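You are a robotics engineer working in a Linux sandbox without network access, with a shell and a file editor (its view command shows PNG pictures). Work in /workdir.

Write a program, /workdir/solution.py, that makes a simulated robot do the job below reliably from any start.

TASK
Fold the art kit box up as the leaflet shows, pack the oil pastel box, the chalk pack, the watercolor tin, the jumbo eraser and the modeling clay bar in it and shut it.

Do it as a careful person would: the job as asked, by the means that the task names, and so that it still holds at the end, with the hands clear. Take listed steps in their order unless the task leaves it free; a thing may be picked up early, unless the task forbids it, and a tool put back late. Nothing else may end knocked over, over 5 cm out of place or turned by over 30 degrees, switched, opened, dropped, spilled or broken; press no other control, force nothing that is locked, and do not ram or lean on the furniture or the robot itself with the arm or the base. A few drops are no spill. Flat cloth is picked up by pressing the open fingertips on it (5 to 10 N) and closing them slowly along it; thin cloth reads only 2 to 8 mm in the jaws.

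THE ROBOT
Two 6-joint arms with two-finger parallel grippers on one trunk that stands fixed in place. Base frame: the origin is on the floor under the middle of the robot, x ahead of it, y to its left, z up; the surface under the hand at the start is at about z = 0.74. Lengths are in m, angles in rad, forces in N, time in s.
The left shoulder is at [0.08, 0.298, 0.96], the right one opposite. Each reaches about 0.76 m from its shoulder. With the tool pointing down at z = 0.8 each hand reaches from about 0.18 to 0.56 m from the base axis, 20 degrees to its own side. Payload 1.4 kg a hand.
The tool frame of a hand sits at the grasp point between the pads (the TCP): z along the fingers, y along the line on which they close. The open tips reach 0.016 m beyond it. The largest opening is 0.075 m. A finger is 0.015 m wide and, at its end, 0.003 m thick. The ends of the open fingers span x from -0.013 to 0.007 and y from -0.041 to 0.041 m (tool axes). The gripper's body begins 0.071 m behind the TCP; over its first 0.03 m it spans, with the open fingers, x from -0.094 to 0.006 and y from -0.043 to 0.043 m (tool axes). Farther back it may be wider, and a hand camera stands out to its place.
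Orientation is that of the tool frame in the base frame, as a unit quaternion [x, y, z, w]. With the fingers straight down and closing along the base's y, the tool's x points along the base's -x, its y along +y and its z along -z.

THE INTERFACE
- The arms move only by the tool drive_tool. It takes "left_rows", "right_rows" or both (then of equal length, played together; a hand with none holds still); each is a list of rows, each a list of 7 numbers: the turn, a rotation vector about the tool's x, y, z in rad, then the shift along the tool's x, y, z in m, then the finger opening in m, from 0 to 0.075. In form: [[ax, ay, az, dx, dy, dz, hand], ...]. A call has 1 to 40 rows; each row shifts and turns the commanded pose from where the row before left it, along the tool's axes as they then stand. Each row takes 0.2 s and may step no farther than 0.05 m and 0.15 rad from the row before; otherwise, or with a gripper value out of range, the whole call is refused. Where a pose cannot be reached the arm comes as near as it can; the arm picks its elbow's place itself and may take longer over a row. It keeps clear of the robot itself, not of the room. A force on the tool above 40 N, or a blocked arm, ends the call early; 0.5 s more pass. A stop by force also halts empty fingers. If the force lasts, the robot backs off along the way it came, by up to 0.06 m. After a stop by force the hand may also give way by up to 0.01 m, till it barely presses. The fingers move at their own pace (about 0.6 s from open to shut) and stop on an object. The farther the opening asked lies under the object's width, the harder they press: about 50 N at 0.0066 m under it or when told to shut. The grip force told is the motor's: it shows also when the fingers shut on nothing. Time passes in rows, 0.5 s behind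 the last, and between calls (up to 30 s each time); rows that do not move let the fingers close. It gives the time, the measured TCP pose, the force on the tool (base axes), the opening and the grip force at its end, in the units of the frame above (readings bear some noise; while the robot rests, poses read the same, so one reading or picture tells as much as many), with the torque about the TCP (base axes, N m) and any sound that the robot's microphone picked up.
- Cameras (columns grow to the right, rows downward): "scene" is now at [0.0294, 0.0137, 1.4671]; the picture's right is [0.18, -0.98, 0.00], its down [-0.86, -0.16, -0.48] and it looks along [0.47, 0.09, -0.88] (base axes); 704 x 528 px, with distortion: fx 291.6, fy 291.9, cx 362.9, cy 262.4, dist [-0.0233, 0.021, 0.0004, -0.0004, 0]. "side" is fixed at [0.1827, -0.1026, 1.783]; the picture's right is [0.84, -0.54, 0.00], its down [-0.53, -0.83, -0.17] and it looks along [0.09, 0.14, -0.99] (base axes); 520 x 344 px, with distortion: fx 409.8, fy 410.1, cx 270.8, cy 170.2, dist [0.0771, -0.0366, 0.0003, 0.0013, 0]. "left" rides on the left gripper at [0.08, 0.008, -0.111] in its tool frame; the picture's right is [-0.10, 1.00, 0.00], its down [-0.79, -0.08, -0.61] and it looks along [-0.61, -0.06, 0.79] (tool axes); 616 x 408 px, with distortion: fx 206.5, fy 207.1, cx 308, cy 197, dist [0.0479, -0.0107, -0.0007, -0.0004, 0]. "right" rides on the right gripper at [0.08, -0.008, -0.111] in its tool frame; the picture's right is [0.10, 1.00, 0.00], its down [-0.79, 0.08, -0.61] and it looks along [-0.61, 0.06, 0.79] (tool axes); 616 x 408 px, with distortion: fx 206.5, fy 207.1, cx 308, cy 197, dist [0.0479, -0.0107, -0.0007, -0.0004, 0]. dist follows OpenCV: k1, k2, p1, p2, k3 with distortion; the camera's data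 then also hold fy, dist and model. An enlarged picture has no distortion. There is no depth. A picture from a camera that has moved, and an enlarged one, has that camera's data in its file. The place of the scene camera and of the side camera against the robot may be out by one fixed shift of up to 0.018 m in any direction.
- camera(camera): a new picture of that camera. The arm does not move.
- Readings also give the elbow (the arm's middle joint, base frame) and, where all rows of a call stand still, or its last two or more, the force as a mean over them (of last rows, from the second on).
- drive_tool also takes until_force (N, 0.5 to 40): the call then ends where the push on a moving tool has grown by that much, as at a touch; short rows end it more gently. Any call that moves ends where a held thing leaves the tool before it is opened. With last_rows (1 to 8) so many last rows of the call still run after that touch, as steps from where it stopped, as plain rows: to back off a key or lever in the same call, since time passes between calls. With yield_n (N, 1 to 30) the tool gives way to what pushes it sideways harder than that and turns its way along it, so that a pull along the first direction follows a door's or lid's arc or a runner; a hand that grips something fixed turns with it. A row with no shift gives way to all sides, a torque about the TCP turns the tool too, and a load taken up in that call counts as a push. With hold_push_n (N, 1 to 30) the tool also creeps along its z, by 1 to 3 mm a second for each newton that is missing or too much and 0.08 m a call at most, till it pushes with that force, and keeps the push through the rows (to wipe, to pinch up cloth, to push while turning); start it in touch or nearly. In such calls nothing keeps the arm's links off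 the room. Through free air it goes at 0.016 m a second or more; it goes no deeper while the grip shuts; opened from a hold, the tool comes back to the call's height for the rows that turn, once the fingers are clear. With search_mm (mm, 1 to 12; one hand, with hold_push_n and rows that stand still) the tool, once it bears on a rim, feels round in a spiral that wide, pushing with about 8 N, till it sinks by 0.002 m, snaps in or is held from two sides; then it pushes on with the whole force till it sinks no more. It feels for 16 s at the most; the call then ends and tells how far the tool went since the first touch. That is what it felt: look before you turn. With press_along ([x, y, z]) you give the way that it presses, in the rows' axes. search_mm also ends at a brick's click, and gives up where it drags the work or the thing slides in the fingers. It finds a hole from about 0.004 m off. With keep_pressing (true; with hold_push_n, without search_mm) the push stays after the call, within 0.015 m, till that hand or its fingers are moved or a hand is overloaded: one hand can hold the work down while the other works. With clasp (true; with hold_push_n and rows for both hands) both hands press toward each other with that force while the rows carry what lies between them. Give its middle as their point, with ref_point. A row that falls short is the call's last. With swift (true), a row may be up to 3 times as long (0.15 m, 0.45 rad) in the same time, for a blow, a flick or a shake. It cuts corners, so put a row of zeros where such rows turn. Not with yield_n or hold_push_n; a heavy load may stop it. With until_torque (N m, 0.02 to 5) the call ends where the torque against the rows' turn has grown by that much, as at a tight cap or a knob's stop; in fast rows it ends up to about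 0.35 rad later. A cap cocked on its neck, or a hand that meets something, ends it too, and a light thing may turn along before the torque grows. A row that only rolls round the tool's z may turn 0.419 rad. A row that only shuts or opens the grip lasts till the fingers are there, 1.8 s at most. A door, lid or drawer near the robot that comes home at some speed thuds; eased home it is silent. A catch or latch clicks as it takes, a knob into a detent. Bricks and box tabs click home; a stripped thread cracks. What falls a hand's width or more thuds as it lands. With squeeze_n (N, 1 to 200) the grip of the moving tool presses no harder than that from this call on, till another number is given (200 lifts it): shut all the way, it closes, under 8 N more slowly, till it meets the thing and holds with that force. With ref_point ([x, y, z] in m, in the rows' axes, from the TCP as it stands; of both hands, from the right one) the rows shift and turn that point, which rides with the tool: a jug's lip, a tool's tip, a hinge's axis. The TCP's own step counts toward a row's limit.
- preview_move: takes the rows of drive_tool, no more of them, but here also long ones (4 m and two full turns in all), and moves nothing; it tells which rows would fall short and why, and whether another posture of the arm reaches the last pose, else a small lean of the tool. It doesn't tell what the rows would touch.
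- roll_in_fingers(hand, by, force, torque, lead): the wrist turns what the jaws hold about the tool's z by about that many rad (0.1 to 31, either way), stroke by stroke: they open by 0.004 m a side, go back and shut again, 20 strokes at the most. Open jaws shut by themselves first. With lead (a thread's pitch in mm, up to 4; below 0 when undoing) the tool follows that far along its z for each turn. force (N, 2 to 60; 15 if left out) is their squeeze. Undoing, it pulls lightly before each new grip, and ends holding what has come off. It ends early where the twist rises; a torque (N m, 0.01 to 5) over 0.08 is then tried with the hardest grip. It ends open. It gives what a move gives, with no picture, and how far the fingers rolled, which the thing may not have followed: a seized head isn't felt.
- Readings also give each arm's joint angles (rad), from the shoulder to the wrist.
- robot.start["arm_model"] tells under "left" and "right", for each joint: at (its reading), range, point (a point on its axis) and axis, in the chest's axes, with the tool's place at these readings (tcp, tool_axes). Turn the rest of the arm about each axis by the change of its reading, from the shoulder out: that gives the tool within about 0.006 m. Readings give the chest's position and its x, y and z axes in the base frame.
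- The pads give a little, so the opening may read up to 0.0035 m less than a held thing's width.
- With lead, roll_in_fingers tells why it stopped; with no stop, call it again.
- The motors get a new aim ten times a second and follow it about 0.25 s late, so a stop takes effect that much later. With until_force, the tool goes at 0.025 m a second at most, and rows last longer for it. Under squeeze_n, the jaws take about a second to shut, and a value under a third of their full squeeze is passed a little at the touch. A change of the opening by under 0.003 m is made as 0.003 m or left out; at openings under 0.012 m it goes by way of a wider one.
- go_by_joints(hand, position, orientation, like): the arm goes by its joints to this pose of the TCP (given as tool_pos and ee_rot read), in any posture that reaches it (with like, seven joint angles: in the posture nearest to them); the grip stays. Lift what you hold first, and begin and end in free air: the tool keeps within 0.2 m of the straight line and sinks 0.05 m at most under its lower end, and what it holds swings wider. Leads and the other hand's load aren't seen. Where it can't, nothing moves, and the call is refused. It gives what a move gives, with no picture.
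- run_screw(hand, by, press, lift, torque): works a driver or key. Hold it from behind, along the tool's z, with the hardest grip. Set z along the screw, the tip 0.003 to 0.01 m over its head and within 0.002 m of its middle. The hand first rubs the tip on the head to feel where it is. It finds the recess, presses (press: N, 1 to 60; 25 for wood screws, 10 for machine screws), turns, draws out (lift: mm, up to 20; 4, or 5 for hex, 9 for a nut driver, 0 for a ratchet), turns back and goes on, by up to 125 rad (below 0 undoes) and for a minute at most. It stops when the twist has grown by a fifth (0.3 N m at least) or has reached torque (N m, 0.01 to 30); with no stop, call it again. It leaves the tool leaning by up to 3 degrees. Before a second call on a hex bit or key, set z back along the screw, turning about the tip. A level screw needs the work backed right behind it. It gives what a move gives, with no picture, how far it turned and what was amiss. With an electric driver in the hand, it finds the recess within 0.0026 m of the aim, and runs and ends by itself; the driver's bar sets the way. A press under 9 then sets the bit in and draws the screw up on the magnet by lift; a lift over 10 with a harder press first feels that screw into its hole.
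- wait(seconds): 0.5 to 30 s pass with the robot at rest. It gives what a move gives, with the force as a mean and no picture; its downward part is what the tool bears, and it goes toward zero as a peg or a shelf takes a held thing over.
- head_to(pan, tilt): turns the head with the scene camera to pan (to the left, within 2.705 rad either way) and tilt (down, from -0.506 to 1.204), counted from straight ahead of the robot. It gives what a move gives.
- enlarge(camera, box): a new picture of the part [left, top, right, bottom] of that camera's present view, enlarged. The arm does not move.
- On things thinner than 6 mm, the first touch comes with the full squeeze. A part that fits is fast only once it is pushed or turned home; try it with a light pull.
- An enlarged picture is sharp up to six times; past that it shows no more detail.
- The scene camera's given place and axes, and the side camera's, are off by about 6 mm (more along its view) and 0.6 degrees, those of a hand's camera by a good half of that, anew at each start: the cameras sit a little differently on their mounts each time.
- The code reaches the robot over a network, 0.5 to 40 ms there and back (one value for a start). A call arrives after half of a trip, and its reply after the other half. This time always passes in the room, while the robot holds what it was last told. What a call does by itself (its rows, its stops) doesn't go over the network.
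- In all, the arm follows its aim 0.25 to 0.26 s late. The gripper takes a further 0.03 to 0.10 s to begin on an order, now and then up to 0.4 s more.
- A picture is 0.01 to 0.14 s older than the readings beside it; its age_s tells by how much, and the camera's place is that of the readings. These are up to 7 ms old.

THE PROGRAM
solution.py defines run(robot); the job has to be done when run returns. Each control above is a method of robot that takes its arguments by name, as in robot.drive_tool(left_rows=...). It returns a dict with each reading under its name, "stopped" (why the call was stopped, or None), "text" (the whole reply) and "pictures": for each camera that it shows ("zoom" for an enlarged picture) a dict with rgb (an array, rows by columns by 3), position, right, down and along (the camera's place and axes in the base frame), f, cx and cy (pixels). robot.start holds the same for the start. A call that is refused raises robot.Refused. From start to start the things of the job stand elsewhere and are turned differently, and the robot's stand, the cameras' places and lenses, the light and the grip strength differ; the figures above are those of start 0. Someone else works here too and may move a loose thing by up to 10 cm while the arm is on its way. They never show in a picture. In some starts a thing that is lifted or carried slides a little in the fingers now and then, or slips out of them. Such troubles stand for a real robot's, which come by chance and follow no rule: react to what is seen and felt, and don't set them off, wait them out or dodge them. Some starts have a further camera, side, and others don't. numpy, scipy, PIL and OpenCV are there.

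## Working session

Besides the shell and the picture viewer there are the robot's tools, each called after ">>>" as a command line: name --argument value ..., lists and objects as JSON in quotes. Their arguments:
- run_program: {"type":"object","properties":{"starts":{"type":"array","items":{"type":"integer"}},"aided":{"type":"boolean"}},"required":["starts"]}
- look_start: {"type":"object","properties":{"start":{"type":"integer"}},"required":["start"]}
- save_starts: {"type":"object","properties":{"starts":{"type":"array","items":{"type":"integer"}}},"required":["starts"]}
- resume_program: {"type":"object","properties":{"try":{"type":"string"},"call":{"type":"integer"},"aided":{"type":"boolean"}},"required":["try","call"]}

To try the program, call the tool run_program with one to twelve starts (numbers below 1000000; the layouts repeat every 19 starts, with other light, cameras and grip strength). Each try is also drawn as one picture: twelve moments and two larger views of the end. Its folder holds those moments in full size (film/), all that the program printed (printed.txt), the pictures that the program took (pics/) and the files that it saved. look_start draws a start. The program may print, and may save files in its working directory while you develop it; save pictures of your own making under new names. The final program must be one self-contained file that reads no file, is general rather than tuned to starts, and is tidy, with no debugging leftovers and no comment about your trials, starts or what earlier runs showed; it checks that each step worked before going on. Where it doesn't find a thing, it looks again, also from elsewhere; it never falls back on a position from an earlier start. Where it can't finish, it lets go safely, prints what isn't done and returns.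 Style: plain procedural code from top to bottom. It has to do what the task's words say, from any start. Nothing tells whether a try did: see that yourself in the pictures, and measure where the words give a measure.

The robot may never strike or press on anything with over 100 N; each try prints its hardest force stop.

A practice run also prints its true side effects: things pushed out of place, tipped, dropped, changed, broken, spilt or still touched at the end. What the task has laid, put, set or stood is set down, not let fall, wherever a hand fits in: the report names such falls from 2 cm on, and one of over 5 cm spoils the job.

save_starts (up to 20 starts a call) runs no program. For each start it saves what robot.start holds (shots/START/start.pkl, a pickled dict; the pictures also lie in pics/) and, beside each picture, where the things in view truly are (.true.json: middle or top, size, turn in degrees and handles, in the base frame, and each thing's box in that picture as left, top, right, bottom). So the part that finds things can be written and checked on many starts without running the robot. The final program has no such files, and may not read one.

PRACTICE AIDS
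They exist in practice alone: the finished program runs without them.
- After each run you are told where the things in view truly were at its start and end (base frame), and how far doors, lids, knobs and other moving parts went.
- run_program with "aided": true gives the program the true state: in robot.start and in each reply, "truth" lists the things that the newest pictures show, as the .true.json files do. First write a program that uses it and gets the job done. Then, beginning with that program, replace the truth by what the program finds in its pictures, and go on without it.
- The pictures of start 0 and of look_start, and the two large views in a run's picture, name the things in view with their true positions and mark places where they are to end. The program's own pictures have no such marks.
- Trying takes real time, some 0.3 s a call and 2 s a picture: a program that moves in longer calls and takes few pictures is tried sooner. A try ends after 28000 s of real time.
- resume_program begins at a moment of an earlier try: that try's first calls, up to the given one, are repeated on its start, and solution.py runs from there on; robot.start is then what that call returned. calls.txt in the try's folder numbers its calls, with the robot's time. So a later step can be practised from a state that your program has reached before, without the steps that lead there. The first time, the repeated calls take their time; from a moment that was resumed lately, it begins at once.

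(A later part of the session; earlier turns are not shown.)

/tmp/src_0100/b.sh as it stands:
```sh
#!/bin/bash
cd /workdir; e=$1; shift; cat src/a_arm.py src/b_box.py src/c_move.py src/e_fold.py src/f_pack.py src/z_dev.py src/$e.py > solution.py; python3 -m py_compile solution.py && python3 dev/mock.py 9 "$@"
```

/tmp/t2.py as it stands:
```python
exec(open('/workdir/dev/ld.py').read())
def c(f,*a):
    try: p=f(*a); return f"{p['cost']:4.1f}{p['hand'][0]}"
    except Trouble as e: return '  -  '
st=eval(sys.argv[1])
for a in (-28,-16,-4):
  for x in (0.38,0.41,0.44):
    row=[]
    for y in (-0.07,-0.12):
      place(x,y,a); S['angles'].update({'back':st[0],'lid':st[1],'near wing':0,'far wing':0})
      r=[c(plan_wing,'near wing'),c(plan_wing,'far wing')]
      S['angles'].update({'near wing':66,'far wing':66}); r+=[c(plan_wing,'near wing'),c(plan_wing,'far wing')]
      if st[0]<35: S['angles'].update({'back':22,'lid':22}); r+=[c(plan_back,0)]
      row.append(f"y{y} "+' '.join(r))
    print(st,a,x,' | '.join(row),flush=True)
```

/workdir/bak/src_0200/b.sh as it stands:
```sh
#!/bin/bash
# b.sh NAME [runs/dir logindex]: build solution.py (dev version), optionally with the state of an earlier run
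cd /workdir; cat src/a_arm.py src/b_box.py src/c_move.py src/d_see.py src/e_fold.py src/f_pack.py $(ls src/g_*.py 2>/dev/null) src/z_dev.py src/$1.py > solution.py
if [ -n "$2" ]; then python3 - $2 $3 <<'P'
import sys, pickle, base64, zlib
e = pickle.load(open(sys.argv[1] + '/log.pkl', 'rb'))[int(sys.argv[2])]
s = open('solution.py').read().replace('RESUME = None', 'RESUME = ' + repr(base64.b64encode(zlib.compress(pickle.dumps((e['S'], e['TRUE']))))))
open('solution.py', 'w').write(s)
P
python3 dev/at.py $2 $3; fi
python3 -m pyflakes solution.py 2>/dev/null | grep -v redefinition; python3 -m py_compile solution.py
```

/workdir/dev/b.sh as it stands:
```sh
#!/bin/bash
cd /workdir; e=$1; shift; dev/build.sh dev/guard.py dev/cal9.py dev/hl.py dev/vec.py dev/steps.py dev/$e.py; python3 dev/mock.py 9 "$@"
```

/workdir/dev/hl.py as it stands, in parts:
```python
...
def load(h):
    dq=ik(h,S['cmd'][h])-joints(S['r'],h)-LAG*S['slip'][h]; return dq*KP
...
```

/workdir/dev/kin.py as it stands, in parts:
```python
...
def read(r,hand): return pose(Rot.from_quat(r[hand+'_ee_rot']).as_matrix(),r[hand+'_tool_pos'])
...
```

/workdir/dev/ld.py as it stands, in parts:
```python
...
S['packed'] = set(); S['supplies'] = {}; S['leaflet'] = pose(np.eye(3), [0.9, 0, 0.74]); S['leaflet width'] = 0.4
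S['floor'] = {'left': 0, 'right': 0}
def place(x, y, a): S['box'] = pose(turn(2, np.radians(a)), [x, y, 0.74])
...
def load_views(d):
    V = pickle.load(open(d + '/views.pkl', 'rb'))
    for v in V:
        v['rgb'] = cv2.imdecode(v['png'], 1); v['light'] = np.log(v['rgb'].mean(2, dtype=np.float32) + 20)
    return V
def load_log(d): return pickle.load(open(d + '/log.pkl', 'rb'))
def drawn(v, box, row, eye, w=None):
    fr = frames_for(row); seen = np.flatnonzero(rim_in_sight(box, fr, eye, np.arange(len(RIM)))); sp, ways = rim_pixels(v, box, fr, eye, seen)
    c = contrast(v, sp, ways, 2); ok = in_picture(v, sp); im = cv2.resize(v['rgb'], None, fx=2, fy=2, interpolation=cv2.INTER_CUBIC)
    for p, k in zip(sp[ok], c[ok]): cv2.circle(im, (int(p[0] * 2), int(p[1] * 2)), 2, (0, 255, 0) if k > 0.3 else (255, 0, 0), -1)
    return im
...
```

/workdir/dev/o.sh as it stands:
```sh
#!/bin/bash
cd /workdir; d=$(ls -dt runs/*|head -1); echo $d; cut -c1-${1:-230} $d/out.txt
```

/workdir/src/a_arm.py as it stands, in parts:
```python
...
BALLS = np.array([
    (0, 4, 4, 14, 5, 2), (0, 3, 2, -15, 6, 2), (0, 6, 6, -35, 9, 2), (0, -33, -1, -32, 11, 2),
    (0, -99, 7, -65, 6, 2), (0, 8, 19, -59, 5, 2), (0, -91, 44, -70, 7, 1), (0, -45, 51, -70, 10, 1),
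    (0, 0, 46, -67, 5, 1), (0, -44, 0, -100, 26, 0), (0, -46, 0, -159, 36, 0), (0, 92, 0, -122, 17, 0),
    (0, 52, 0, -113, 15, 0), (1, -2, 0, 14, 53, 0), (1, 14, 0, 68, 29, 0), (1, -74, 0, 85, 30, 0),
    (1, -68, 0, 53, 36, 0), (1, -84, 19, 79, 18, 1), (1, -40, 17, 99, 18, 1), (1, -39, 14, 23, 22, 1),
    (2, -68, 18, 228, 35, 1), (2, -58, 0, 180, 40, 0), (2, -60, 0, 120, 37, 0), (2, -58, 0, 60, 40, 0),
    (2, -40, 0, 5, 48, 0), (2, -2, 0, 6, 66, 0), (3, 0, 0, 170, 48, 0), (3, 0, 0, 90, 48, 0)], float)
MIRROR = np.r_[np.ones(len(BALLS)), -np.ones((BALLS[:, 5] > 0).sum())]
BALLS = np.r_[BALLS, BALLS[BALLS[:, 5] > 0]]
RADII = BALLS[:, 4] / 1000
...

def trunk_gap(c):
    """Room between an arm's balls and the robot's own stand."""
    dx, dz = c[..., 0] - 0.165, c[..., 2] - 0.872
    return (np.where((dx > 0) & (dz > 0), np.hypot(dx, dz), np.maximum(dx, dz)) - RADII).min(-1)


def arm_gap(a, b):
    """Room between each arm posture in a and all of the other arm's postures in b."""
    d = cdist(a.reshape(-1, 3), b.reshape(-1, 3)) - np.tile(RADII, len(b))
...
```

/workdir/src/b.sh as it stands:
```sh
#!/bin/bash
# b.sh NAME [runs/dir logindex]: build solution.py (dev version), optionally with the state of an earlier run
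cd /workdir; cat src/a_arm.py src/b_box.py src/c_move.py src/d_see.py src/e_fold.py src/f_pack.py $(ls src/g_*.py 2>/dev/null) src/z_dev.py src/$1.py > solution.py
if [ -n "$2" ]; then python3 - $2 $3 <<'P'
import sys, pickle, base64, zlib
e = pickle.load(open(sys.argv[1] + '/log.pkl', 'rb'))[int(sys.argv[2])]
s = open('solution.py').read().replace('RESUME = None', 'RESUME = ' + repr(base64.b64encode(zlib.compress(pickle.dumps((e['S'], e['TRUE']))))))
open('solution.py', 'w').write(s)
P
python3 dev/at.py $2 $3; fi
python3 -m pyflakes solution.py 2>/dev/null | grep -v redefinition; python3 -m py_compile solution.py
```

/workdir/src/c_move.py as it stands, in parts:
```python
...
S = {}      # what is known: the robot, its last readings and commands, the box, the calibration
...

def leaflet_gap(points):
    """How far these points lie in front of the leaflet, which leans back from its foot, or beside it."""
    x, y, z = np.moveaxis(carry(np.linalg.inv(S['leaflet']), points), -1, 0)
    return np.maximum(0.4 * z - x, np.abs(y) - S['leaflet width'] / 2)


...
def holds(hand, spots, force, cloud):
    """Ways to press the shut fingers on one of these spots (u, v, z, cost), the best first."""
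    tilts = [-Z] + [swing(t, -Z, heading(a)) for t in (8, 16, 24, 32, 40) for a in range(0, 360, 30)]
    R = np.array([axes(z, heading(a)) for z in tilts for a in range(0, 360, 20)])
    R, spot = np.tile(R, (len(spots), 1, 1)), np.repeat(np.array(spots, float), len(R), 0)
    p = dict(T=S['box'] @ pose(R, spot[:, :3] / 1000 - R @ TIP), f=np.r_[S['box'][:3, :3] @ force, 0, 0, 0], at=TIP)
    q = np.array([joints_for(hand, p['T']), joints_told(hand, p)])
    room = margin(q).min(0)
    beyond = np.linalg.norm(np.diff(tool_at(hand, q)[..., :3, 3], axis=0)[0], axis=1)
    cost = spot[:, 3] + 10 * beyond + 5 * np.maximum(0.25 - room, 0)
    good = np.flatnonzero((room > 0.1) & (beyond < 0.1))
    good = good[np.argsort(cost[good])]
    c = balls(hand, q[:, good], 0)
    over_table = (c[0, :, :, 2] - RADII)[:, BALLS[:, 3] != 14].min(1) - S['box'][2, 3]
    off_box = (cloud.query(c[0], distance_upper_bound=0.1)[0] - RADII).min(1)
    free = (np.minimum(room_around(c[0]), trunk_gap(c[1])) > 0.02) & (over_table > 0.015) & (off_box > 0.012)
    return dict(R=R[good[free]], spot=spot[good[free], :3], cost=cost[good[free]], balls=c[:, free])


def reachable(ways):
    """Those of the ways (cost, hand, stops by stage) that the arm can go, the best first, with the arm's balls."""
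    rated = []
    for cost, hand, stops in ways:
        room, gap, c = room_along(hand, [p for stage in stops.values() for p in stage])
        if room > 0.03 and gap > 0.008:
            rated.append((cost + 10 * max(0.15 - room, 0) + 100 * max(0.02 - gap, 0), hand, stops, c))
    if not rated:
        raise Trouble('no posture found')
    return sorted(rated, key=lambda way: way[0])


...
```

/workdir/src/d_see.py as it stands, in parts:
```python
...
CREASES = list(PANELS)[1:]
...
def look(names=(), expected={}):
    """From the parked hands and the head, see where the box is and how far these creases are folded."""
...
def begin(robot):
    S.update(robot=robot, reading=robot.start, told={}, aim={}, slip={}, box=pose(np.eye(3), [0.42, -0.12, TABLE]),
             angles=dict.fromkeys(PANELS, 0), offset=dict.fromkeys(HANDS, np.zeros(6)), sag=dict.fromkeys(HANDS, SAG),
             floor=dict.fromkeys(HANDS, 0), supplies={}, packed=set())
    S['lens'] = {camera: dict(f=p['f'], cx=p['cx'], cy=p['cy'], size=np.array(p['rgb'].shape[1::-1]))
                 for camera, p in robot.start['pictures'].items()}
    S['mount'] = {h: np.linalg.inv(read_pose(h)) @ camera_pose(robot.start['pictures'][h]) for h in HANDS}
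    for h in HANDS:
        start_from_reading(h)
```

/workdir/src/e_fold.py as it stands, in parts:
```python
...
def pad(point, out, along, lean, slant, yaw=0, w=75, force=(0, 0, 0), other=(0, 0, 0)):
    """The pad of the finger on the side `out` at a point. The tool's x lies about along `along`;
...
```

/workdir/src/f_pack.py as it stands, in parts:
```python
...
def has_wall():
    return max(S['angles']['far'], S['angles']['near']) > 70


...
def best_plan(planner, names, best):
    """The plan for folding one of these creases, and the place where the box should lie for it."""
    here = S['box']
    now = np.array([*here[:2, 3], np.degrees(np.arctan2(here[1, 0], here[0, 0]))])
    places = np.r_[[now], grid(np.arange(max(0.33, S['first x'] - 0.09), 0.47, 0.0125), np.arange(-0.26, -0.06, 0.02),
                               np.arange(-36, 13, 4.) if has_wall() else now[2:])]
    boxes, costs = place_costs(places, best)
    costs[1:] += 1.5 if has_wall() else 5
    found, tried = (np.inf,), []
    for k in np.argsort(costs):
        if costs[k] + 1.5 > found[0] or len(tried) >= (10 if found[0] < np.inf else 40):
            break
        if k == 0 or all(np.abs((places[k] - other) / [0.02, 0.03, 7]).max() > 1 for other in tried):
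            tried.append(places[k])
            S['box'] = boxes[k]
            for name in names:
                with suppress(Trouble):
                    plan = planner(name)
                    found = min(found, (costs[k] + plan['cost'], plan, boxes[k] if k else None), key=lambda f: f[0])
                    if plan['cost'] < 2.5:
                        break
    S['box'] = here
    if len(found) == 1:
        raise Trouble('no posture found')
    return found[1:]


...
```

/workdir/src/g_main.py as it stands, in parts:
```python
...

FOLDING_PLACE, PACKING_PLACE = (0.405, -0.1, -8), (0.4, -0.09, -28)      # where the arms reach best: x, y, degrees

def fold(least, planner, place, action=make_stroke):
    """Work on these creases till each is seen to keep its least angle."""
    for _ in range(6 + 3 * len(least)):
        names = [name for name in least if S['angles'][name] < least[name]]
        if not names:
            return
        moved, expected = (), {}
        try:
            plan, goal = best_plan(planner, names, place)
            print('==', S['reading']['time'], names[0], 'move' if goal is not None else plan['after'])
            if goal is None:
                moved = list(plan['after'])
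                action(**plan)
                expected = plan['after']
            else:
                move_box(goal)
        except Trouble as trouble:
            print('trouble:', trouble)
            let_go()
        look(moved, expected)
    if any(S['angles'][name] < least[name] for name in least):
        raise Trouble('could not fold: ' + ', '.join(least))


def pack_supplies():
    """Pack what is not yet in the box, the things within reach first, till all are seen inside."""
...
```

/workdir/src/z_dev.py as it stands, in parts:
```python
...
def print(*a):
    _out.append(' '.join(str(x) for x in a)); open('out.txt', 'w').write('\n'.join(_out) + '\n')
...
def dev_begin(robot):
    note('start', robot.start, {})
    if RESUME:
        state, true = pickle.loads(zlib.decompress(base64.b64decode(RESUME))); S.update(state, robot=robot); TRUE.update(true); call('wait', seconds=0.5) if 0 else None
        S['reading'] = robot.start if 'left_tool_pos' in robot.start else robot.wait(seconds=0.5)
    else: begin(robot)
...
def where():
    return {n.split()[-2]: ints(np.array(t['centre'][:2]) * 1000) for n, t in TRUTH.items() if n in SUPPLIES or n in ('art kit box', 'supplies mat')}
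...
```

```bash
cd /workdir; python3 - <<'E'
import re
def sub(f,a,b,n=1):
    s=open('src/'+f).read(); assert s.count(a)>=1,(f,a); s=s.replace(a,b) if n==0 else s.replace(a,b,n); open('src/'+f,'w').write(s)
sub('a_arm.py',"(3, 0, 0, 170, 48, 0), (3, 0, 0, 90, 48, 0)], float)","(3, 0, 0, 170, 48, 0), (3, 0, 0, 110, 48, 0),\n    (3, 0, 0, 55, 48, 0), (3, 0, 0, 0, 48, 0)], float)")
sub('a_arm.py','''def trunk_gap(c):
    """Room between an arm's balls and the robot's own stand."""
    dx, dz = c[..., 0] - 0.165, c[..., 2] - 0.872
    return (np.where((dx > 0) & (dz > 0), np.hypot(dx, dz), np.maximum(dx, dz)) - RADII).min(-1)
''','''def trunk_gap(c):
    """Room between an arm's balls and the robot's own stand, and between its hand and its upper arm."""
    dx, dz = c[..., 0] - 0.165, c[..., 2] - 0.872
    stand = np.where((dx > 0) & (dz > 0), np.hypot(dx, dz), np.maximum(dx, dz))
    hand, upper = BALLS[:, 0] < 2, BALLS[:, 0] == 3
    folded = np.linalg.norm(c[..., hand, None, :] - c[..., None, upper, :], axis=-1).min(-1) - 0.04
    return np.minimum((stand - RADII).min(-1), (folded - RADII[hand]).min(-1))
''')
sub('c_move.py','''def leaflet_gap(points):''','''def whim(*shape):
    """Added to the costs of ways and places, so that after a failure another one is tried."""
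    return S['failures'] * S['dice'].random(shape)


def leaflet_gap(points):''')
sub('c_move.py',"5 * np.maximum(0.25 - room, 0)\n","5 * np.maximum(0.25 - room, 0) + whim(len(room)) / 3\n")
sub('c_move.py',"100 * max(0.02 - gap, 0), hand, stops, c))","100 * max(0.02 - gap, 0) + whim(), hand, stops, c))")
sub('f_pack.py',"    costs[1:] += 1.5 if has_wall() else 5\n","    costs[1:] += (1.5 if has_wall() else 5) + whim(len(costs) - 1) - S['failures']\n")
sub('d_see.py',"supplies={}, packed=set())","supplies={}, packed=set(), failures=0, dice=np.random.default_rng(0))")
sub('g_main.py','''        moved, expected = (), {}
''','''        before, moved, expected = S['angles'], ['back'] * int(S['angles']['back'] > 5), {}
''')
sub('g_main.py','''        look(moved, expected)
''','''        look(moved, expected)
        if any(S['angles'][name] > before[name] + 3 for name in moved):
            S['failures'] = 0
        elif goal is None:
            S['failures'] += 1
''')
sub('g_main.py',"        before, moved, expected = S['angles'], ['back'] * int(S['angles']['back'] > 5), {}\n","        before, moved, expected, goal = S['angles'], ['back'] * int(S['angles']['back'] > 5), {}, None\n")
sub('z_dev.py',"S.update(state, robot=robot);","S.update(dict(failures=0, dice=np.random.default_rng(0)) | state, robot=robot);")
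s=open('dev/ld.py').read().replace("S['floor'] = {","S['failures'] = 0; S['dice'] = np.random.default_rng(0)\nS['floor'] = {"); open('dev/ld.py','w').write(s)
E
(time python3 /tmp/t2.py "(42,25)") 2>&1 & (python3 /tmp/t2.py "(37,22)" > /tmp/o2.txt); wait; cat /tmp/o2.txt
```

```text
(42, 25) -28 0.38 y-0.07  1.7r  0.8r  1.7r  0.7r | y-0.12  2.6r  1.1r   -    1.0r
(42, 25) -28 0.41 y-0.07  0.9r  0.9r  1.2r  0.8r | y-0.12  1.9r  1.4r   -    1.1r
(42, 25) -28 0.44 y-0.07  1.1r  1.1r  1.3r  0.9r | y-0.12  1.9r  1.5r  1.8r  1.4r
(42, 25) -16 0.38 y-0.07  1.7r  0.8r   -    0.8r | y-0.12  2.7r  2.0r   -    2.0r
(42, 25) -16 0.41 y-0.07  1.3r  1.3r  1.1r   -   | y-0.12  2.0r   -     -     -  
(42, 25) -16 0.44 y-0.07  1.5r   -    1.4r   -   | y-0.12  2.3r   -    2.8r   -  
(42, 25) -4 0.38 y-0.07  1.6r   -     -     -   | y-0.12   -     -     -     -  
(42, 25) -4 0.41 y-0.07  1.7r   -     -     -   | y-0.12  2.5r   -     -     -  
(42, 25) -4 0.44 y-0.07  2.3r   -     -     -   | y-0.12  3.5r   -     -     -  

real	0m35.305s
user	0m31.456s
sys	0m2.870s
(37, 22) -28 0.38 y-0.07   -    0.8r   -    0.7r | y-0.12   -    1.6r   -    1.0r
(37, 22) -28 0.41 y-0.07  2.2r  0.9r   -    0.8r | y-0.12   -    1.9r   -    1.1r
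(37, 22) -28 0.44 y-0.07  1.4r  1.1r  1.6r  0.9r | y-0.12  2.2r  1.9r   -    1.4r
(37, 22) -16 0.38 y-0.07   -    1.3r   -    0.8r | y-0.12   -    2.8r   -    1.9r
(37, 22) -16 0.41 y-0.07  1.7r  1.5r   -    1.3r | y-0.12   -    3.5r   -     -  
(37, 22) -16 0.44 y-0.07  1.7r  2.3r  1.7r   -   | y-0.12  2.3r   -     -     -  
(37, 22) -4 0.38 y-0.07   -     -     -     -   | y-0.12   -     -     -     -  
(37, 22) -4 0.41 y-0.07  1.7r   -     -     -   | y-0.12   -     -     -     -  
(37, 22) -4 0.44 y-0.07  1.9r   -     -     -   | y-0.12   -     -     -     -  
```

```bash
cd /workdir; cat > /tmp/t6.py <<'E'
exec(open('/workdir/dev/ld.py').read())
def c(f,*a):
    try: p=f(*a); return f"{p['cost']:4.1f}"
    except Trouble as e: return '  - '
for a in eval(sys.argv[1]):
  for x in (0.38,0.41,0.44):
    row=[]
    for y in (-0.07,-0.1,-0.13):
      place(x,y,a); S['angles'].update({'back':40,'lid':24,'near wing':100,'far wing':100,'flap':0})
      r=[c(plan_flap,0)]
      S['angles'].update({'back':12,'lid':24,'flap':62}); r+=[c(plan_shut,0)]
      S['angles'].update({'back':22,'lid':22,'near wing':0,'far wing':0,'flap':0}); r+=[c(plan_back,0)]
      row.append(f"y{y} "+' '.join(r))
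    print(a,x,' | '.join(row),flush=True)
E
python3 /tmp/t6.py "(-36,-28)" > /tmp/o1.txt & python3 /tmp/t6.py "(-20,-8)" > /tmp/o2.txt; wait; cat /tmp/o1.txt /tmp/o2.txt; python3 - <<'E'
import json,glob
for k in range(19):
    for f in glob.glob(f'/workdir/shots/{k}/pics/*scene*.true.json')[:1]:
        T=json.load(open(f)); T=T if isinstance(T,list) else T.get('things',T)
        print(k,[(t['name'][:8],[round(x,3) for x in t['centre'][:2]],round(t['yaw']),t.get('size')) for t in T if 'mat' in t['name']])
E
```

```text
-36 0.38 y-0.07  2.8   -   2.8 | y-0.1  1.7   -   2.7 | y-0.13  1.3   -   2.9
-36 0.41 y-0.07  1.2   -   2.0 | y-0.1  1.3   -   2.1 | y-0.13  1.0   -   2.0
-36 0.44 y-0.07  0.5   -   1.7 | y-0.1  0.6   -   1.5 | y-0.13  0.7   -   1.8
-28 0.38 y-0.07  1.2  2.3  1.7 | y-0.1  0.5  2.3  2.0 | y-0.13  0.8  2.3  2.1
-28 0.41 y-0.07  0.4  1.3  1.2 | y-0.1  0.5  1.3  1.3 | y-0.13  0.6  1.4  1.5
-28 0.44 y-0.07  0.5  1.3  1.1 | y-0.1  0.6  1.6  1.3 | y-0.13  0.7  1.7  1.4
-20 0.38 y-0.07  0.4  0.0  0.8 | y-0.1  0.7  0.0  1.1 | y-0.13  1.2  0.5  1.8
-20 0.41 y-0.07  0.5  0.5  0.9 | y-0.1  0.6  0.5  1.0 | y-0.13  1.2  0.6  1.8
-20 0.44 y-0.07  0.5  0.6  1.0 | y-0.1  0.7  0.6  1.2 | y-0.13  1.4  1.1  2.0
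-8 0.38 y-0.07  1.2  0.4  1.4 | y-0.1  1.2  0.6  2.1 | y-0.13  1.3  1.2  2.6
-8 0.41 y-0.07  1.2  0.6  1.5 | y-0.1  1.3  0.8  2.2 | y-0.13  1.4  1.3  2.5
-8 0.44 y-0.07  1.3  0.6  1.6 | y-0.1  1.4  1.6  2.3 | y-0.13  1.5  1.8  2.7
0 [('supplies', [0.367, 0.281], -78, [0.14, 0.34, 0.005])]
1 []
2 [('supplies', [0.413, 0.163], -89, [0.14, 0.34, 0.005])]
3 [('supplies', [0.475, 0.313], 124, [0.14, 0.34, 0.005])]
4 []
5 [('supplies', [0.413, 0.181], -80, [0.14, 0.34, 0.005])]
6 [('supplies', [0.355, 0.162], -98, [0.14, 0.34, 0.005])]
7 [('supplies', [0.382, 0.256], -90, [0.14, 0.34, 0.005])]
8 [('supplies', [0.439, 0.245], -80, [0.14, 0.34, 0.005])]
9 [('supplies', [0.366, 0.223], -78, [0.14, 0.34, 0.005])]
10 [('supplies', [0.373, 0.091], 91, [0.14, 0.34, 0.005])]
11 [('supplies', [0.371, 0.143], 86, [0.14, 0.34, 0.005])]
12 [('supplies', [0.449, 0.153], -90, [0.14, 0.34, 0.005])]
13 []
14 [('supplies', [0.494, 0.25], -86, [0.14, 0.34, 0.005])]
15 [('supplies', [0.487, 0.123], -89, [0.14, 0.34, 0.005])]
16 [('supplies', [0.383, 0.296], -101, [0.14, 0.34, 0.005])]
17 []
18 [('supplies', [0.537, 0.241], -82, [0.14, 0.34, 0.005])]
```

```bash
cd /workdir; sed -i 's/(0.4, -0.09, -28)/(0.42, -0.08, -26)/' src/g_main.py; src/b.sh x8 runs/087_start9 12
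```

```text
log 12 enlarge None -> call ['410', '529.5', 's', 'enlarge']
```

>>> resume_program --try "087_start9" --call 410 --aided true

```text
start 9: the program ran to its end; ended at 1021 s after 303 calls; force stops 1, the hardest at 40 N; side effects: none; picture: runs/091_start9/film.png
truly, at the start (base frame, m): art kit box middle [0.394, -0.123, 0.741], turned 172.0 degrees; oil pastel box middle [0.494, 0.243, 0.754], turned -76.0 degrees; art kit box inside top [0.394, -0.125, 0.743], turned 172.0 degrees; chalk pack middle [0.416, 0.239, 0.755], turned -80.0 degrees; watercolor tin middle [0.347, 0.213, 0.753], turned -76.0 degrees; jumbo eraser middle [0.281, 0.212, 0.754], turned -80.0 degrees; modeling clay bar middle [0.227, 0.188, 0.755], turned -76.0 degrees; art kit box right side middle [0.257, -0.105, 0.741], turned to 0.0 degrees (shut 90.0, open 0.0); art kit box right front ear middle [0.273, 0.012, 0.741], turned to -0.0 degrees (shut 90.0, open 0.0); art kit box front wall middle [0.41, -0.006, 0.741], turned to -0.0 degrees (shut 90.0, open 0.0); art kit box wall top middle [0.414, 0.024, 0.741], turned to -0.0 degrees (shut 90.0, open 0.0); supplies mat middle [0.366, 0.223, 0.742], turned -78.0 degrees; art kit box right back ear middle [0.242, -0.221, 0.741], turned to 0.0 degrees (shut 90.0, open 0.0); art kit box inner wall middle [0.418, 0.053, 0.741], turned to -0.0 degrees (shut 90.0, open 0.0); art kit box back wall middle [0.378, -0.24, 0.741], turned to -0.0 degrees (shut 90.0, open 0.0); art kit box left front ear middle [0.546, -0.025, 0.741], turned to -0.0 degrees (shut 90.0, open 0.0)
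truly, at the end (base frame, m): art kit box middle [0.412, -0.089, 0.741], turned 155.0 degrees; oil pastel box middle [0.494, 0.243, 0.754], turned -76.0 degrees; art kit box inside top [0.411, -0.09, 0.743], turned 155.0 degrees; chalk pack middle [0.436, -0.112, 0.753], turned -26.0 degrees; watercolor tin middle [0.462, -0.066, 0.751], turned -25.0 degrees; jumbo eraser middle [0.281, 0.212, 0.754], turned -80.0 degrees; modeling clay bar middle [0.227, 0.188, 0.755], turned -76.0 degrees; art kit box lid flap middle [0.28, -0.365, 0.838], turned to 55.6 degrees (shut 90.0, open 0.0); art kit box left lid wing middle [0.412, -0.331, 0.8], turned to 97.6 degrees (shut 90.0, open 0.0); supplies mat middle [0.366, 0.223, 0.742], turned -78.0 degrees; art kit box lid middle [0.316, -0.291, 0.78], turned to 21.3 degrees (shut 90.0, open 0.0); art kit box right lid wing middle [0.215, -0.237, 0.799], turned to 69.4 degrees (shut 90.0, open 0.0); art kit box right front ear middle [0.375, 0.026, 0.768], turned to 89.6 degrees (shut 90.0, open 0.0); art kit box wall top middle [0.45, -0.009, 0.795], turned to 80.8 degrees (shut 90.0, open 0.0); art kit box left back ear middle [0.447, -0.207, 0.768], turned to 82.7 degrees (shut 90.0, open 0.0); art kit box back wall middle [0.361, -0.196, 0.743], turned to 3.1 degrees (shut 90.0, open 0.0)
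truly, parts that move: art kit box right side turns from 90 (shut) to 0 (open) degrees: 0 at the start, 0 to 90.4 on the way, 89.2 at the end; art kit box right front ear turns from 90 (shut) to 0 (open) degrees: -0 at the start, -0 to 89.6 on the way, 89.6 at the end; art kit box front wall turns from 90 (shut) to 0 (open) degrees: -0 at the start, -0 to 89.6 on the way, 89.5 at the end; art kit box wall top turns from 90 (shut) to 0 (open) degrees: -0 at the start, -0 to 81 on the way, 80.8 at the end; art kit box right back ear turns from 90 (shut) to 0 (open) degrees: 0 at the start, 0 to 90.4 on the way, 84.3 at the end; art kit box inner wall turns from 90 (shut) to 0 (open) degrees: -0 at the start, -0 to 98.4 on the way, 98.3 at the end; art kit box back wall turns from 90 (shut) to 0 (open) degrees: -0 at the start, -0 to 90.5 on the way, 3.1 at the end; art kit box left front ear turns from 90 (shut) to 0 (open) degrees: -0 at the start, -0 to 89.9 on the way, 89.6 at the end
```

```bash
cd /workdir; dev/o.sh 200 | grep -v "^plan"
```

```text
runs/091_start9
== 529.5 back {'back': 30, 'lid': 27}
3 push |l [-36 6 4] e[-6 1 1] F[1 -0 -23] w0 |r [4 -352 8] e[4 -3 -3] F[-1 -0 2] w75 |box [0 -4 1] -7 0 lid=5
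trouble: stopped in row 23 (left hand): the force on the tool passed its limit at 40 N (the readings are from after the stop); the commanded pose is now the measured one
look 0 @11 m0.92 0.406 -0.001 -6 top=86(81) back=11(12) lid=21(20) flap=8(1) far_front=101(90) near_front=104(90) | err [0 1] -0.3
== 553.9 back move
13 left |l [-104 -97 66] e[-3 5 -9] F[-0 -1 1] w30 |box [6 -98 1] -8 0 far=89 near=90 far_back=83 back=12 lid=20
look 1 @17 m0.91 0.402 -0.094 -7 top=86(81) far_front=101(90) near_front=104(90) | err [-1 1] -0.3
== 576.7 back {'back': 30, 'lid': 27}
20 push |l [-3 7 2] e[-3 2 -1] F[-0 0 -21] w0 |r [1 -308 105] e[1 5 -2] F[-0 -2 2] w75 |box [2 -5 1] -8 0 
21 fold |l [-4 6 5] e[-4 1 2] F[0 0 -22] w0 |box [1 -6 5] -9 2 back=68 flap=-4
23 off |l [-5 8 8] e[-5 3 -5] F[0 -0 1] w0 |box [2 -7 1] -7 0 back=26 flap=0
look 2 @27 m0.89 0.403 -0.096 -6 top=86(81) back=25(26) lid=23(23) far_front=101(90) near_front=104(90) | err [0 0] -0.4
== 606.2 back move
29 left |r [118 -14 76] e[-2 3 0] F[0 -1 -0] w30 |box [9 10 1] -23 0 far=90 far_back=85 back=24 lid=23
look 3 @33 m0.86 0.412 -0.083 -22 top=86(81) far_front=101(90) near_front=104(90) | err [-1 -0] -0.2
== 623.4 back {'back': 42, 'lid': 27}
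36 push |l [-4 5 5] e[-4 -5 2] F[0 -2 -19] w0 |r [-2 -276 153] e[-2 3 -1] F[0 -2 1] w0 |box [3 -4 1] -23 0 
38 fold |l [-4 6 5] e[-4 -4 2] F[0 -2 -19] w0 |r [-3 -91 38] e[-3 2 -3] F[-0 6 2] w0 |box [3 -3 1] -22 0 far_back=90 near_back=90 back=90 lid=26
40 off |l [-7 10 6] e[-7 -0 -7] F[1 0 2] w0 |r [-2 -246 130] e[-2 4 -0] F[-0 -2 1] w0 |box [3 -3 1] -22 0 lid=24
look 4 @44 m0.87 0.414 -0.081 -22 back=43(42) lid=24(24) far_front=101(90) near_front=104(90) near_back=84(90) | err [0 1] -0.6
== 655.5 far wing {'far wing': 70, 'back': np.float64(42.53338355603687)}
47 push |l [-2 -21 3] e[-2 -1 -0] F[0 0 -21] w0 |r [134 -178 158] e[-0 4 -0] F[-0 -1 0] w50 |box [2 -5 1] -22 0 far_back=87 near_back=86 back=42
48 fold |l [-3 -21 3] e[-3 -1 -0] F[0 0 -20] w0 |r [91 -164 165] e[1 0 -1] F[-0 -0 0] w2 |box [1 -6 1] -22 0 back=44 lid=23 far_wing=130 flap=-11
50 off |l [-1 -20 14] e[-1 -0 1] F[1 -1 -3] w0 |box [1 -6 1] -23 0 far_wing=71 flap=-1
look 5 @54 m0.87 0.414 -0.081 -22 top=86(81) back=43(43) far_wing=70(71) far_front=101(90) near_front=104(90) | err [1 2] -0.1
== 687.0 far wing {'far wing': 100, 'back': np.float64(42.56262673802434)}
57 push |l [-4 -50 4] e[-4 0 1] F[2 -0 -20] w0 |r [131 -155 169] e[-2 3 -3] F[-0 -1 1] w51 |box [2 -6 1] -23 0 
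58 fold |l [-6 -51 4] e[-6 -1 1] F[2 0 -21] w0 |r [89 -186 160] e[4 -4 -1] F[-1 1 -2] w5 |box [1 -7 1] -25 0 far_wing=172
60 off |l [-2 -52 15] e[-2 -2 2] F[1 -1 -3] w0 |box [1 -7 1] -25 0 back=42 far_wing=98
look 6 @64 m0.87 0.412 -0.083 -24 top=86(81) back=43(42) far_wing=97(98) far_front=101(90) near_front=104(90) | err [0 0] -0.6
== 717.7 near wing {'near wing': 70, 'back': np.float64(42.70811300787546)}
67 push |l [-3 -19 3] e[-3 1 -0] F[-0 0 -20] w0 |r [-137 -182 158] e[-3 2 0] F[0 -1 1] w50 |box [2 -4 1] -25 0 
68 fold |l [-3 -20 3] e[-3 0 0] F[0 0 -20] w0 |r [-88 -164 166] e[2 1 -0] F[-0 -0 1] w2 |box [2 -4 1] -25 0 lid=22 near_wing=127
70 off |l [-9 -17 3] e[-9 3 -10] F[-1 -1 3] w0 |box [1 -5 1] -25 0 near_wing=69
look 7 @74 m0.71 0.408 -0.080 -25 back=53(42) lid=7(19) far_front=101(90) near_wing=48(69) near_front=104(90) | err [-4 2] -1.2
== 749.9 near wing {'near wing': 70, 'back': np.float64(52.656502948921286)}
77 push |l [-5 -21 3] e[-5 -1 0] F[-0 1 -18] w0 |r [-126 -169 165] e[-1 3 2] F[1 -0 -1] w50 |box [6 -6 1] -25 0 lid=19
78 fold |l [-5 -21 3] e[-5 -1 0] F[-0 1 -18] w0 |r [-93 -171 164] e[-3 1 1] F[1 -1 0] w0 |box [7 -5 1] -25 0 near_back=85 back=36
80 off |l [-3 -22 13] e[-3 -2 0] F[1 -0 -0] w0 |box [7 -5 1] -25 0 
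look 8 @84 m0.79 0.411 -0.084 -24 top=86(81) back=41(36) lid=14(19) far_front=101(90) near_wing=107(69) near_front=104(90) | err [0 -1] -0.5
== 780.2 flap {'back': 12, 'lid': 24, 'flap': 62}
87 push |l [-2 -8 3] e[-2 2 -0] F[0 -0 -13] w0 |box [2 -3 1] -25 0 
88 fold |l [-2 -9 3] e[-2 1 -0] F[0 -0 -13] w0 |r [-3 -283 97] e[-3 4 1] F[0 -2 -1] w2 |box [1 -4 1] -25 0 back=2 lid=26 flap=109
90 off |l [-6 -9 3] e[-6 1 -11] F[-1 -1 3] w0 |r [-2 -314 150] e[-2 3 -1] F[0 -1 2] w50 |box [1 -4 1] -25 0 far_back=83 back=3 flap=56
look 9 @94 m0.86 0.411 -0.084 -25 top=86(81) back=5(3) lid=19(22) flap=58(56) far_front=101(90) near_wing=107(69) near_front=104(90) | err [1 -1] -0.7
found 95 {'chalk': '[416 245]err [0 2] 1', 'clay': '[227 189]err [0 -2] 0', 'pastel': '[494 249]err [0 2] 0', 'watercolor': '[346 215]err [-1 -1] 1', 'jumbo': '[276 212]err [-5 -4] 1'} missing set()
found 96 {} missing set()
== 809.7 loose ['chalk pack', 'watercolor tin', 'modeling clay bar', 'oil pastel box', 'jumbo eraser']
seen chalk pack [-1 -11] err [-1 -8] 0
99 down |l [-132 296 10] e[-2 4 0] F[1 -1 -0] w66 |box [2 -3 1] -25 0 lid=22
100 grip |l [-133 295 8] e[-4 4 -1] F[0 -1 1] w44 |box [2 -3 1] -25 0 
101 over |l [33 -11 6] e[-5 4 -9] F[-0 -1 1] w44 |box [2 -3 1] -25 0 
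102 land |l [34 -12 5] e[-4 3 -0] F[1 -1 -4] w44 |box [2 -3 1] -25 0 
seen watercolor tin [1 -2] err [1 -5] 0
106 down |l [-185 249 9] e[-2 5 -0] F[0 -1 0] w62 |box [3 -4 1] -25 0 
107 grip |l [-186 247 7] e[-4 3 -2] F[0 -1 1] w40 |box [3 -4 1] -25 0 
108 over |l [32 41 7] e[-4 3 -8] F[-1 -1 2] w40 |box [3 -4 1] -25 0 
109 land |l [33 41 2] e[-3 3 -3] F[-0 -1 -1] w40 |box [3 -4 1] -25 0 
seen modeling clay bar [-10 7] err [-9 4] 1
trouble: no posture found
look 10 @117 m0.85 0.412 -0.085 -25 top=86(81) far_front=101(90) near_wing=107(69) near_front=104(90) | err [0 -1] -0.8
found 118 {'pastel': '[494 249]err [1 2] 1', 'clay': '[225 189]err [-1 -3] 1', 'jumbo': '[276 212]err [-4 -4] 1'} missing set()
found 119 {'watercolor': '[461 -61]err [-0 1] 1', 'chalk': '[439 -108]err [4 0] 2'} missing set()
== 870.8 loose ['modeling clay bar', 'oil pastel box', 'jumbo eraser']
seen modeling clay bar [-8 7] err [-9 4] 1
trouble: no posture found
look 11 @126 m0.86 0.412 -0.085 -25 top=86(81) far_front=101(90) near_wing=107(69) near_front=104(90) | err [0 -0] -0.9
found 127 {'pastel': '[494 249]err [0 2] 1', 'clay': '[225 189]err [-1 -3] 0', 'jumbo': '[276 212]err [-4 -4] 0'} missing set()
found 128 {'watercolor': '[461 -61]err [-0 1] 1', 'chalk': '[440 -108]err [4 -0] 2'} missing set()
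== 887.6 loose ['modeling clay bar', 'oil pastel box', 'jumbo eraser']
seen modeling clay bar [-7 7] err [-9 4] 1
trouble: no posture found
look 12 @135 m0.85 0.412 -0.085 -25 top=86(81) far_front=101(90) near_wing=107(69) near_front=104(90) | err [1 -1] -0.9
found 136 {'pastel': '[494 249]err [1 3] 1', 'clay': '[227 189]err [0 -2] 1', 'jumbo': '[276 212]err [-4 -4] 1'} missing set()
found 137 {'watercolor': '[461 -61]err [-0 1] 1', 'chalk': '[439 -108]err [4 0] 1'} missing set()
== 904.0 loose ['modeling clay bar', 'oil pastel box', 'jumbo eraser']
seen modeling clay bar [-9 7] err [-9 4] 0
trouble: no posture found
look 13 @144 m0.86 0.412 -0.085 -25 top=86(81) far_front=101(90) near_wing=107(69) near_front=104(90) | err [0 -1] -0.9
found 145 {'pastel': '[494 249]err [1 2] 1', 'clay': '[227 189]err [0 -3] 1', 'jumbo': '[276 212]err [-4 -4] 0'} missing set()
found 146 {'watercolor': '[461 -61]err [-0 1] 1', 'chalk': '[439 -108]err [4 0] 1'} missing set()
== 920.8 loose ['modeling clay bar', 'oil pastel box', 'jumbo eraser']
seen modeling clay bar [-11 7] err [-10 5] 1
trouble: no posture found
look 14 @153 m0.85 0.412 -0.085 -25 top=86(81) far_front=101(90) near_wing=106(69) near_front=104(90) | err [0 -1] -0.9
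found 154 {'pastel': '[494 249]err [1 3] 1', 'clay': '[227 189]err [0 -3] 0', 'jumbo': '[276 212]err [-4 -3] 1'} missing set()
found 155 {'watercolor': '[461 -61]err [-0 1] 1', 'chalk': '[439 -108]err [4 0] 2'} missing set()
== 937.5 loose ['modeling clay bar', 'oil pastel box', 'jumbo eraser']
seen modeling clay bar [-9 7] err [-9 4] 0
trouble: no posture found
look 15 @162 m0.84 0.412 -0.085 -25 top=86(81) far_front=101(90) near_wing=106(69) near_front=104(90) | err [1 -0] -0.9
found 163 {'pastel': '[494 249]err [1 2] 1', 'clay': '[227 190]err [0 -2] 1', 'jumbo': '[276 212]err [-4 -4] 1'} missing set()
found 164 {'watercolor': '[461 -61]err [-0 1] 1', 'chalk': '[439 -108]err [4 0] 2'} missing set()
== 954.1 loose ['modeling clay bar', 'oil pastel box', 'jumbo eraser']
seen modeling clay bar [-10 6] err [-9 4] 1
trouble: no posture found
look 16 @171 m0.85 0.412 -0.086 -25 top=86(81) far_front=101(90) near_wing=106(69) near_front=104(90) | err [1 -1] -0.9
found 172 {'pastel': '[494 249]err [1 3] 1', 'clay': '[225 189]err [-1 -3] 0', 'jumbo': '[276 212]err [-4 -3] 1'} missing set()
found 173 {'watercolor': '[461 -61]err [-0 1] 1', 'chalk': '[440 -108]err [4 0] 2'} missing set()
== 970.7 loose ['modeling clay bar', 'oil pastel box', 'jumbo eraser']
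seen modeling clay bar [-6 6] err [-7 4] 0
trouble: no posture found
look 17 @180 m0.84 0.411 -0.085 -25 top=87(81) far_front=101(90) near_wing=106(69) near_front=104(90) | err [0 -1] -0.9
found 181 {'pastel': '[494 249]err [1 2] 1', 'clay': '[226 189]err [-0 -2] 2', 'jumbo': '[276 212]err [-4 -4] 1'} missing set()
found 182 {'watercolor': '[461 -61]err [-0 1] 1', 'chalk': '[439 -108]err [4 0] 2'} missing set()
== 987.3 loose ['modeling clay bar', 'oil pastel box', 'jumbo eraser']
seen modeling clay bar [-8 6] err [-8 4] 0
trouble: no posture found
look 18 @189 m0.84 0.412 -0.085 -25 top=87(81) far_front=101(90) near_wing=106(69) near_front=104(90) | err [0 -1] -0.9
found 190 {'pastel': '[494 249]err [1 3] 1', 'clay': '[227 189]err [0 -2] 1', 'jumbo': '[276 212]err [-4 -3] 1'} missing set()
found 191 {'watercolor': '[461 -61]err [-0 1] 1', 'chalk': '[439 -108]err [4 0] 2'} missing set()
== 1003.9 loose ['modeling clay bar', 'oil pastel box', 'jumbo eraser']
seen modeling clay bar [-10 7] err [-9 4] 1
trouble: no posture found
look 19 @198 m0.85 0.412 -0.085 -25 top=87(81) far_front=101(90) near_wing=106(69) near_front=104(90) | err [1 -1] -0.9
TROUBLE 198 could not pack: modeling clay bar, oil pastel box, jumbo eraser
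end t 1020.6
box 0.412 -0.089 -25 far=90 near=89 far_front=90 near_front=90 far_back=83 near_back=84 front=90 top=81 inner=98 back=3 lid=21 far_wing=98 near_wing=69 flap=56 {'kit': '[412 -89]', 'pastel': '[494 243
```

```bash
cd /workdir/runs/091_start9; ls -la --time-style=full-iso . | head -20; ls -la --time-style=full-iso pics | awk '{print $7,$9}' | sed -n '4p;10p;30p;60p;100p;$p'; head -3 calls.txt; tail -3 calls.txt; awk '{print $NF}' calls.txt | sort | uniq -c; cat /workdir/dev/looks.py
```

```text
total 45816
drwxr-xr-x  4 agent agent     4096 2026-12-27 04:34:31.604214358 +0000 .
drwxr-xr-x 95 agent agent     4096 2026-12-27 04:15:04.184171690 +0000 ..
-rw-r--r--  1 agent agent    16275 1970-01-01 00:00:00.000000000 +0000 calls.txt
drwxr-xr-x  2 agent agent     4096 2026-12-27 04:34:31.572214357 +0000 film
-rw-r--r--  1 agent agent  1673072 1970-01-01 00:00:00.000000000 +0000 film.png
-rw-r--r--  1 agent agent  2478909 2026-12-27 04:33:38.640212422 +0000 log.pkl
-rw-r--r--  1 agent agent    19862 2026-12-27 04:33:38.660212423 +0000 looks.pkl
-rw-r--r--  1 agent agent    11756 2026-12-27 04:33:38.664386854 +0000 out.txt
drwxr-xr-x  2 agent agent    12288 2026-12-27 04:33:38.193883692 +0000 pics
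-rw-r--r--  1 agent agent        0 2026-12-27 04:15:04.742239549 +0000 printed.txt
-rw-r--r--  1 agent agent    98394 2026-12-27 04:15:04.192864151 +0000 solution.py
-rw-r--r--  1 agent agent 42580283 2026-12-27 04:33:38.656212423 +0000 views.pkl
00:00:00.000000000 457_zoom.json
00:00:00.000000000 474_zoom.json
00:00:00.000000000 512_zoom.json
00:00:00.000000000 604_zoom.json
00:00:00.000000000 678_zoom.json
00:00:00.000000000 771_zoom.png
1 0.1 s preview_move
2 5.2 s drive_tool
3 6.3 s head_to
711 1020.6 s enlarge
712 1020.6 s enlarge
713 1020.7 s enlarge
      1 camera
    273 drive_tool
    165 enlarge
      1 head_to
    273 preview_move
"""replay the looks of some runs offline"""
exec(open('/workdir/dev/ld.py').read())
for d in sys.argv[1:]:
    L=load_log(d); W=load_views(d); K=pickle.load(open(d+'/looks.pkl','rb')); S.update(L[-1]['S']); print(d)
    for i,k in enumerate(K):
        e=dict(k['expected']); 
        for s in ('far','near'):
            if e.get(s)==86: e|={s+' front':-28,s+' back':-28}
        S['box']=k['oldbox']; S['angles']=k['old']|e; names=k.get('names') or list(e)
        if e.get('inner')==97: e|=dict.fromkeys(('far','near','far front','near front'),90); S['angles']|=e; names=list(e)
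        t=time.time(); ok=locate(W[k['views'][0]:k['views'][0]+3],names,24,8); T=k['true']
        d_=np.linalg.inv(k['gauge']@k['truebox'])@S['box']
        print(i,f"m{S['match']:.2f} {time.time()-t:.1f}s",' '.join(f"{n.replace(' ','_')}={a:.0f}({T[n]:.0f})" for n,a in S['angles'].items() if n!='floor' and (n in e or abs(a-T[n])>5)),'err',ints(d_[:2,3]*1000),round(np.degrees(d_[1,0]),1))
```

```bash
cd /workdir; cat > /tmp/t7.py <<'E'
exec(open('/workdir/dev/ld.py').read())
d='/workdir/runs/091_start9'; L=load_log(d); W=load_views(d); K=pickle.load(open(d+'/looks.pkl','rb')); S.update(L[-1]['S'])
ims=[]
for i in (7,9):
    k=K[i]; row=np.array([k['true'][n] for n in CREASES],float)
    for v in W[k['views'][0]:k['views'][0]+3]:
        ims.append(drawn(v,k['gauge']@k['truebox'],row,v['eye']))
h=520; ims=[cv2.resize(im,(int(im.shape[1]*h/im.shape[0]),h),interpolation=cv2.INTER_AREA) for im in ims]
rows=[np.concatenate(ims[:3],1),np.concatenate(ims[3:],1)]; w=max(r.shape[1] for r in rows)
cv2.imwrite('/tmp/m.png',np.concatenate([np.pad(r,((0,0),(0,w-r.shape[1]),(0,0))) for r in rows])[...,::-1]); print(w)
E
python3 /tmp/t7.py
```

```text
2255
```

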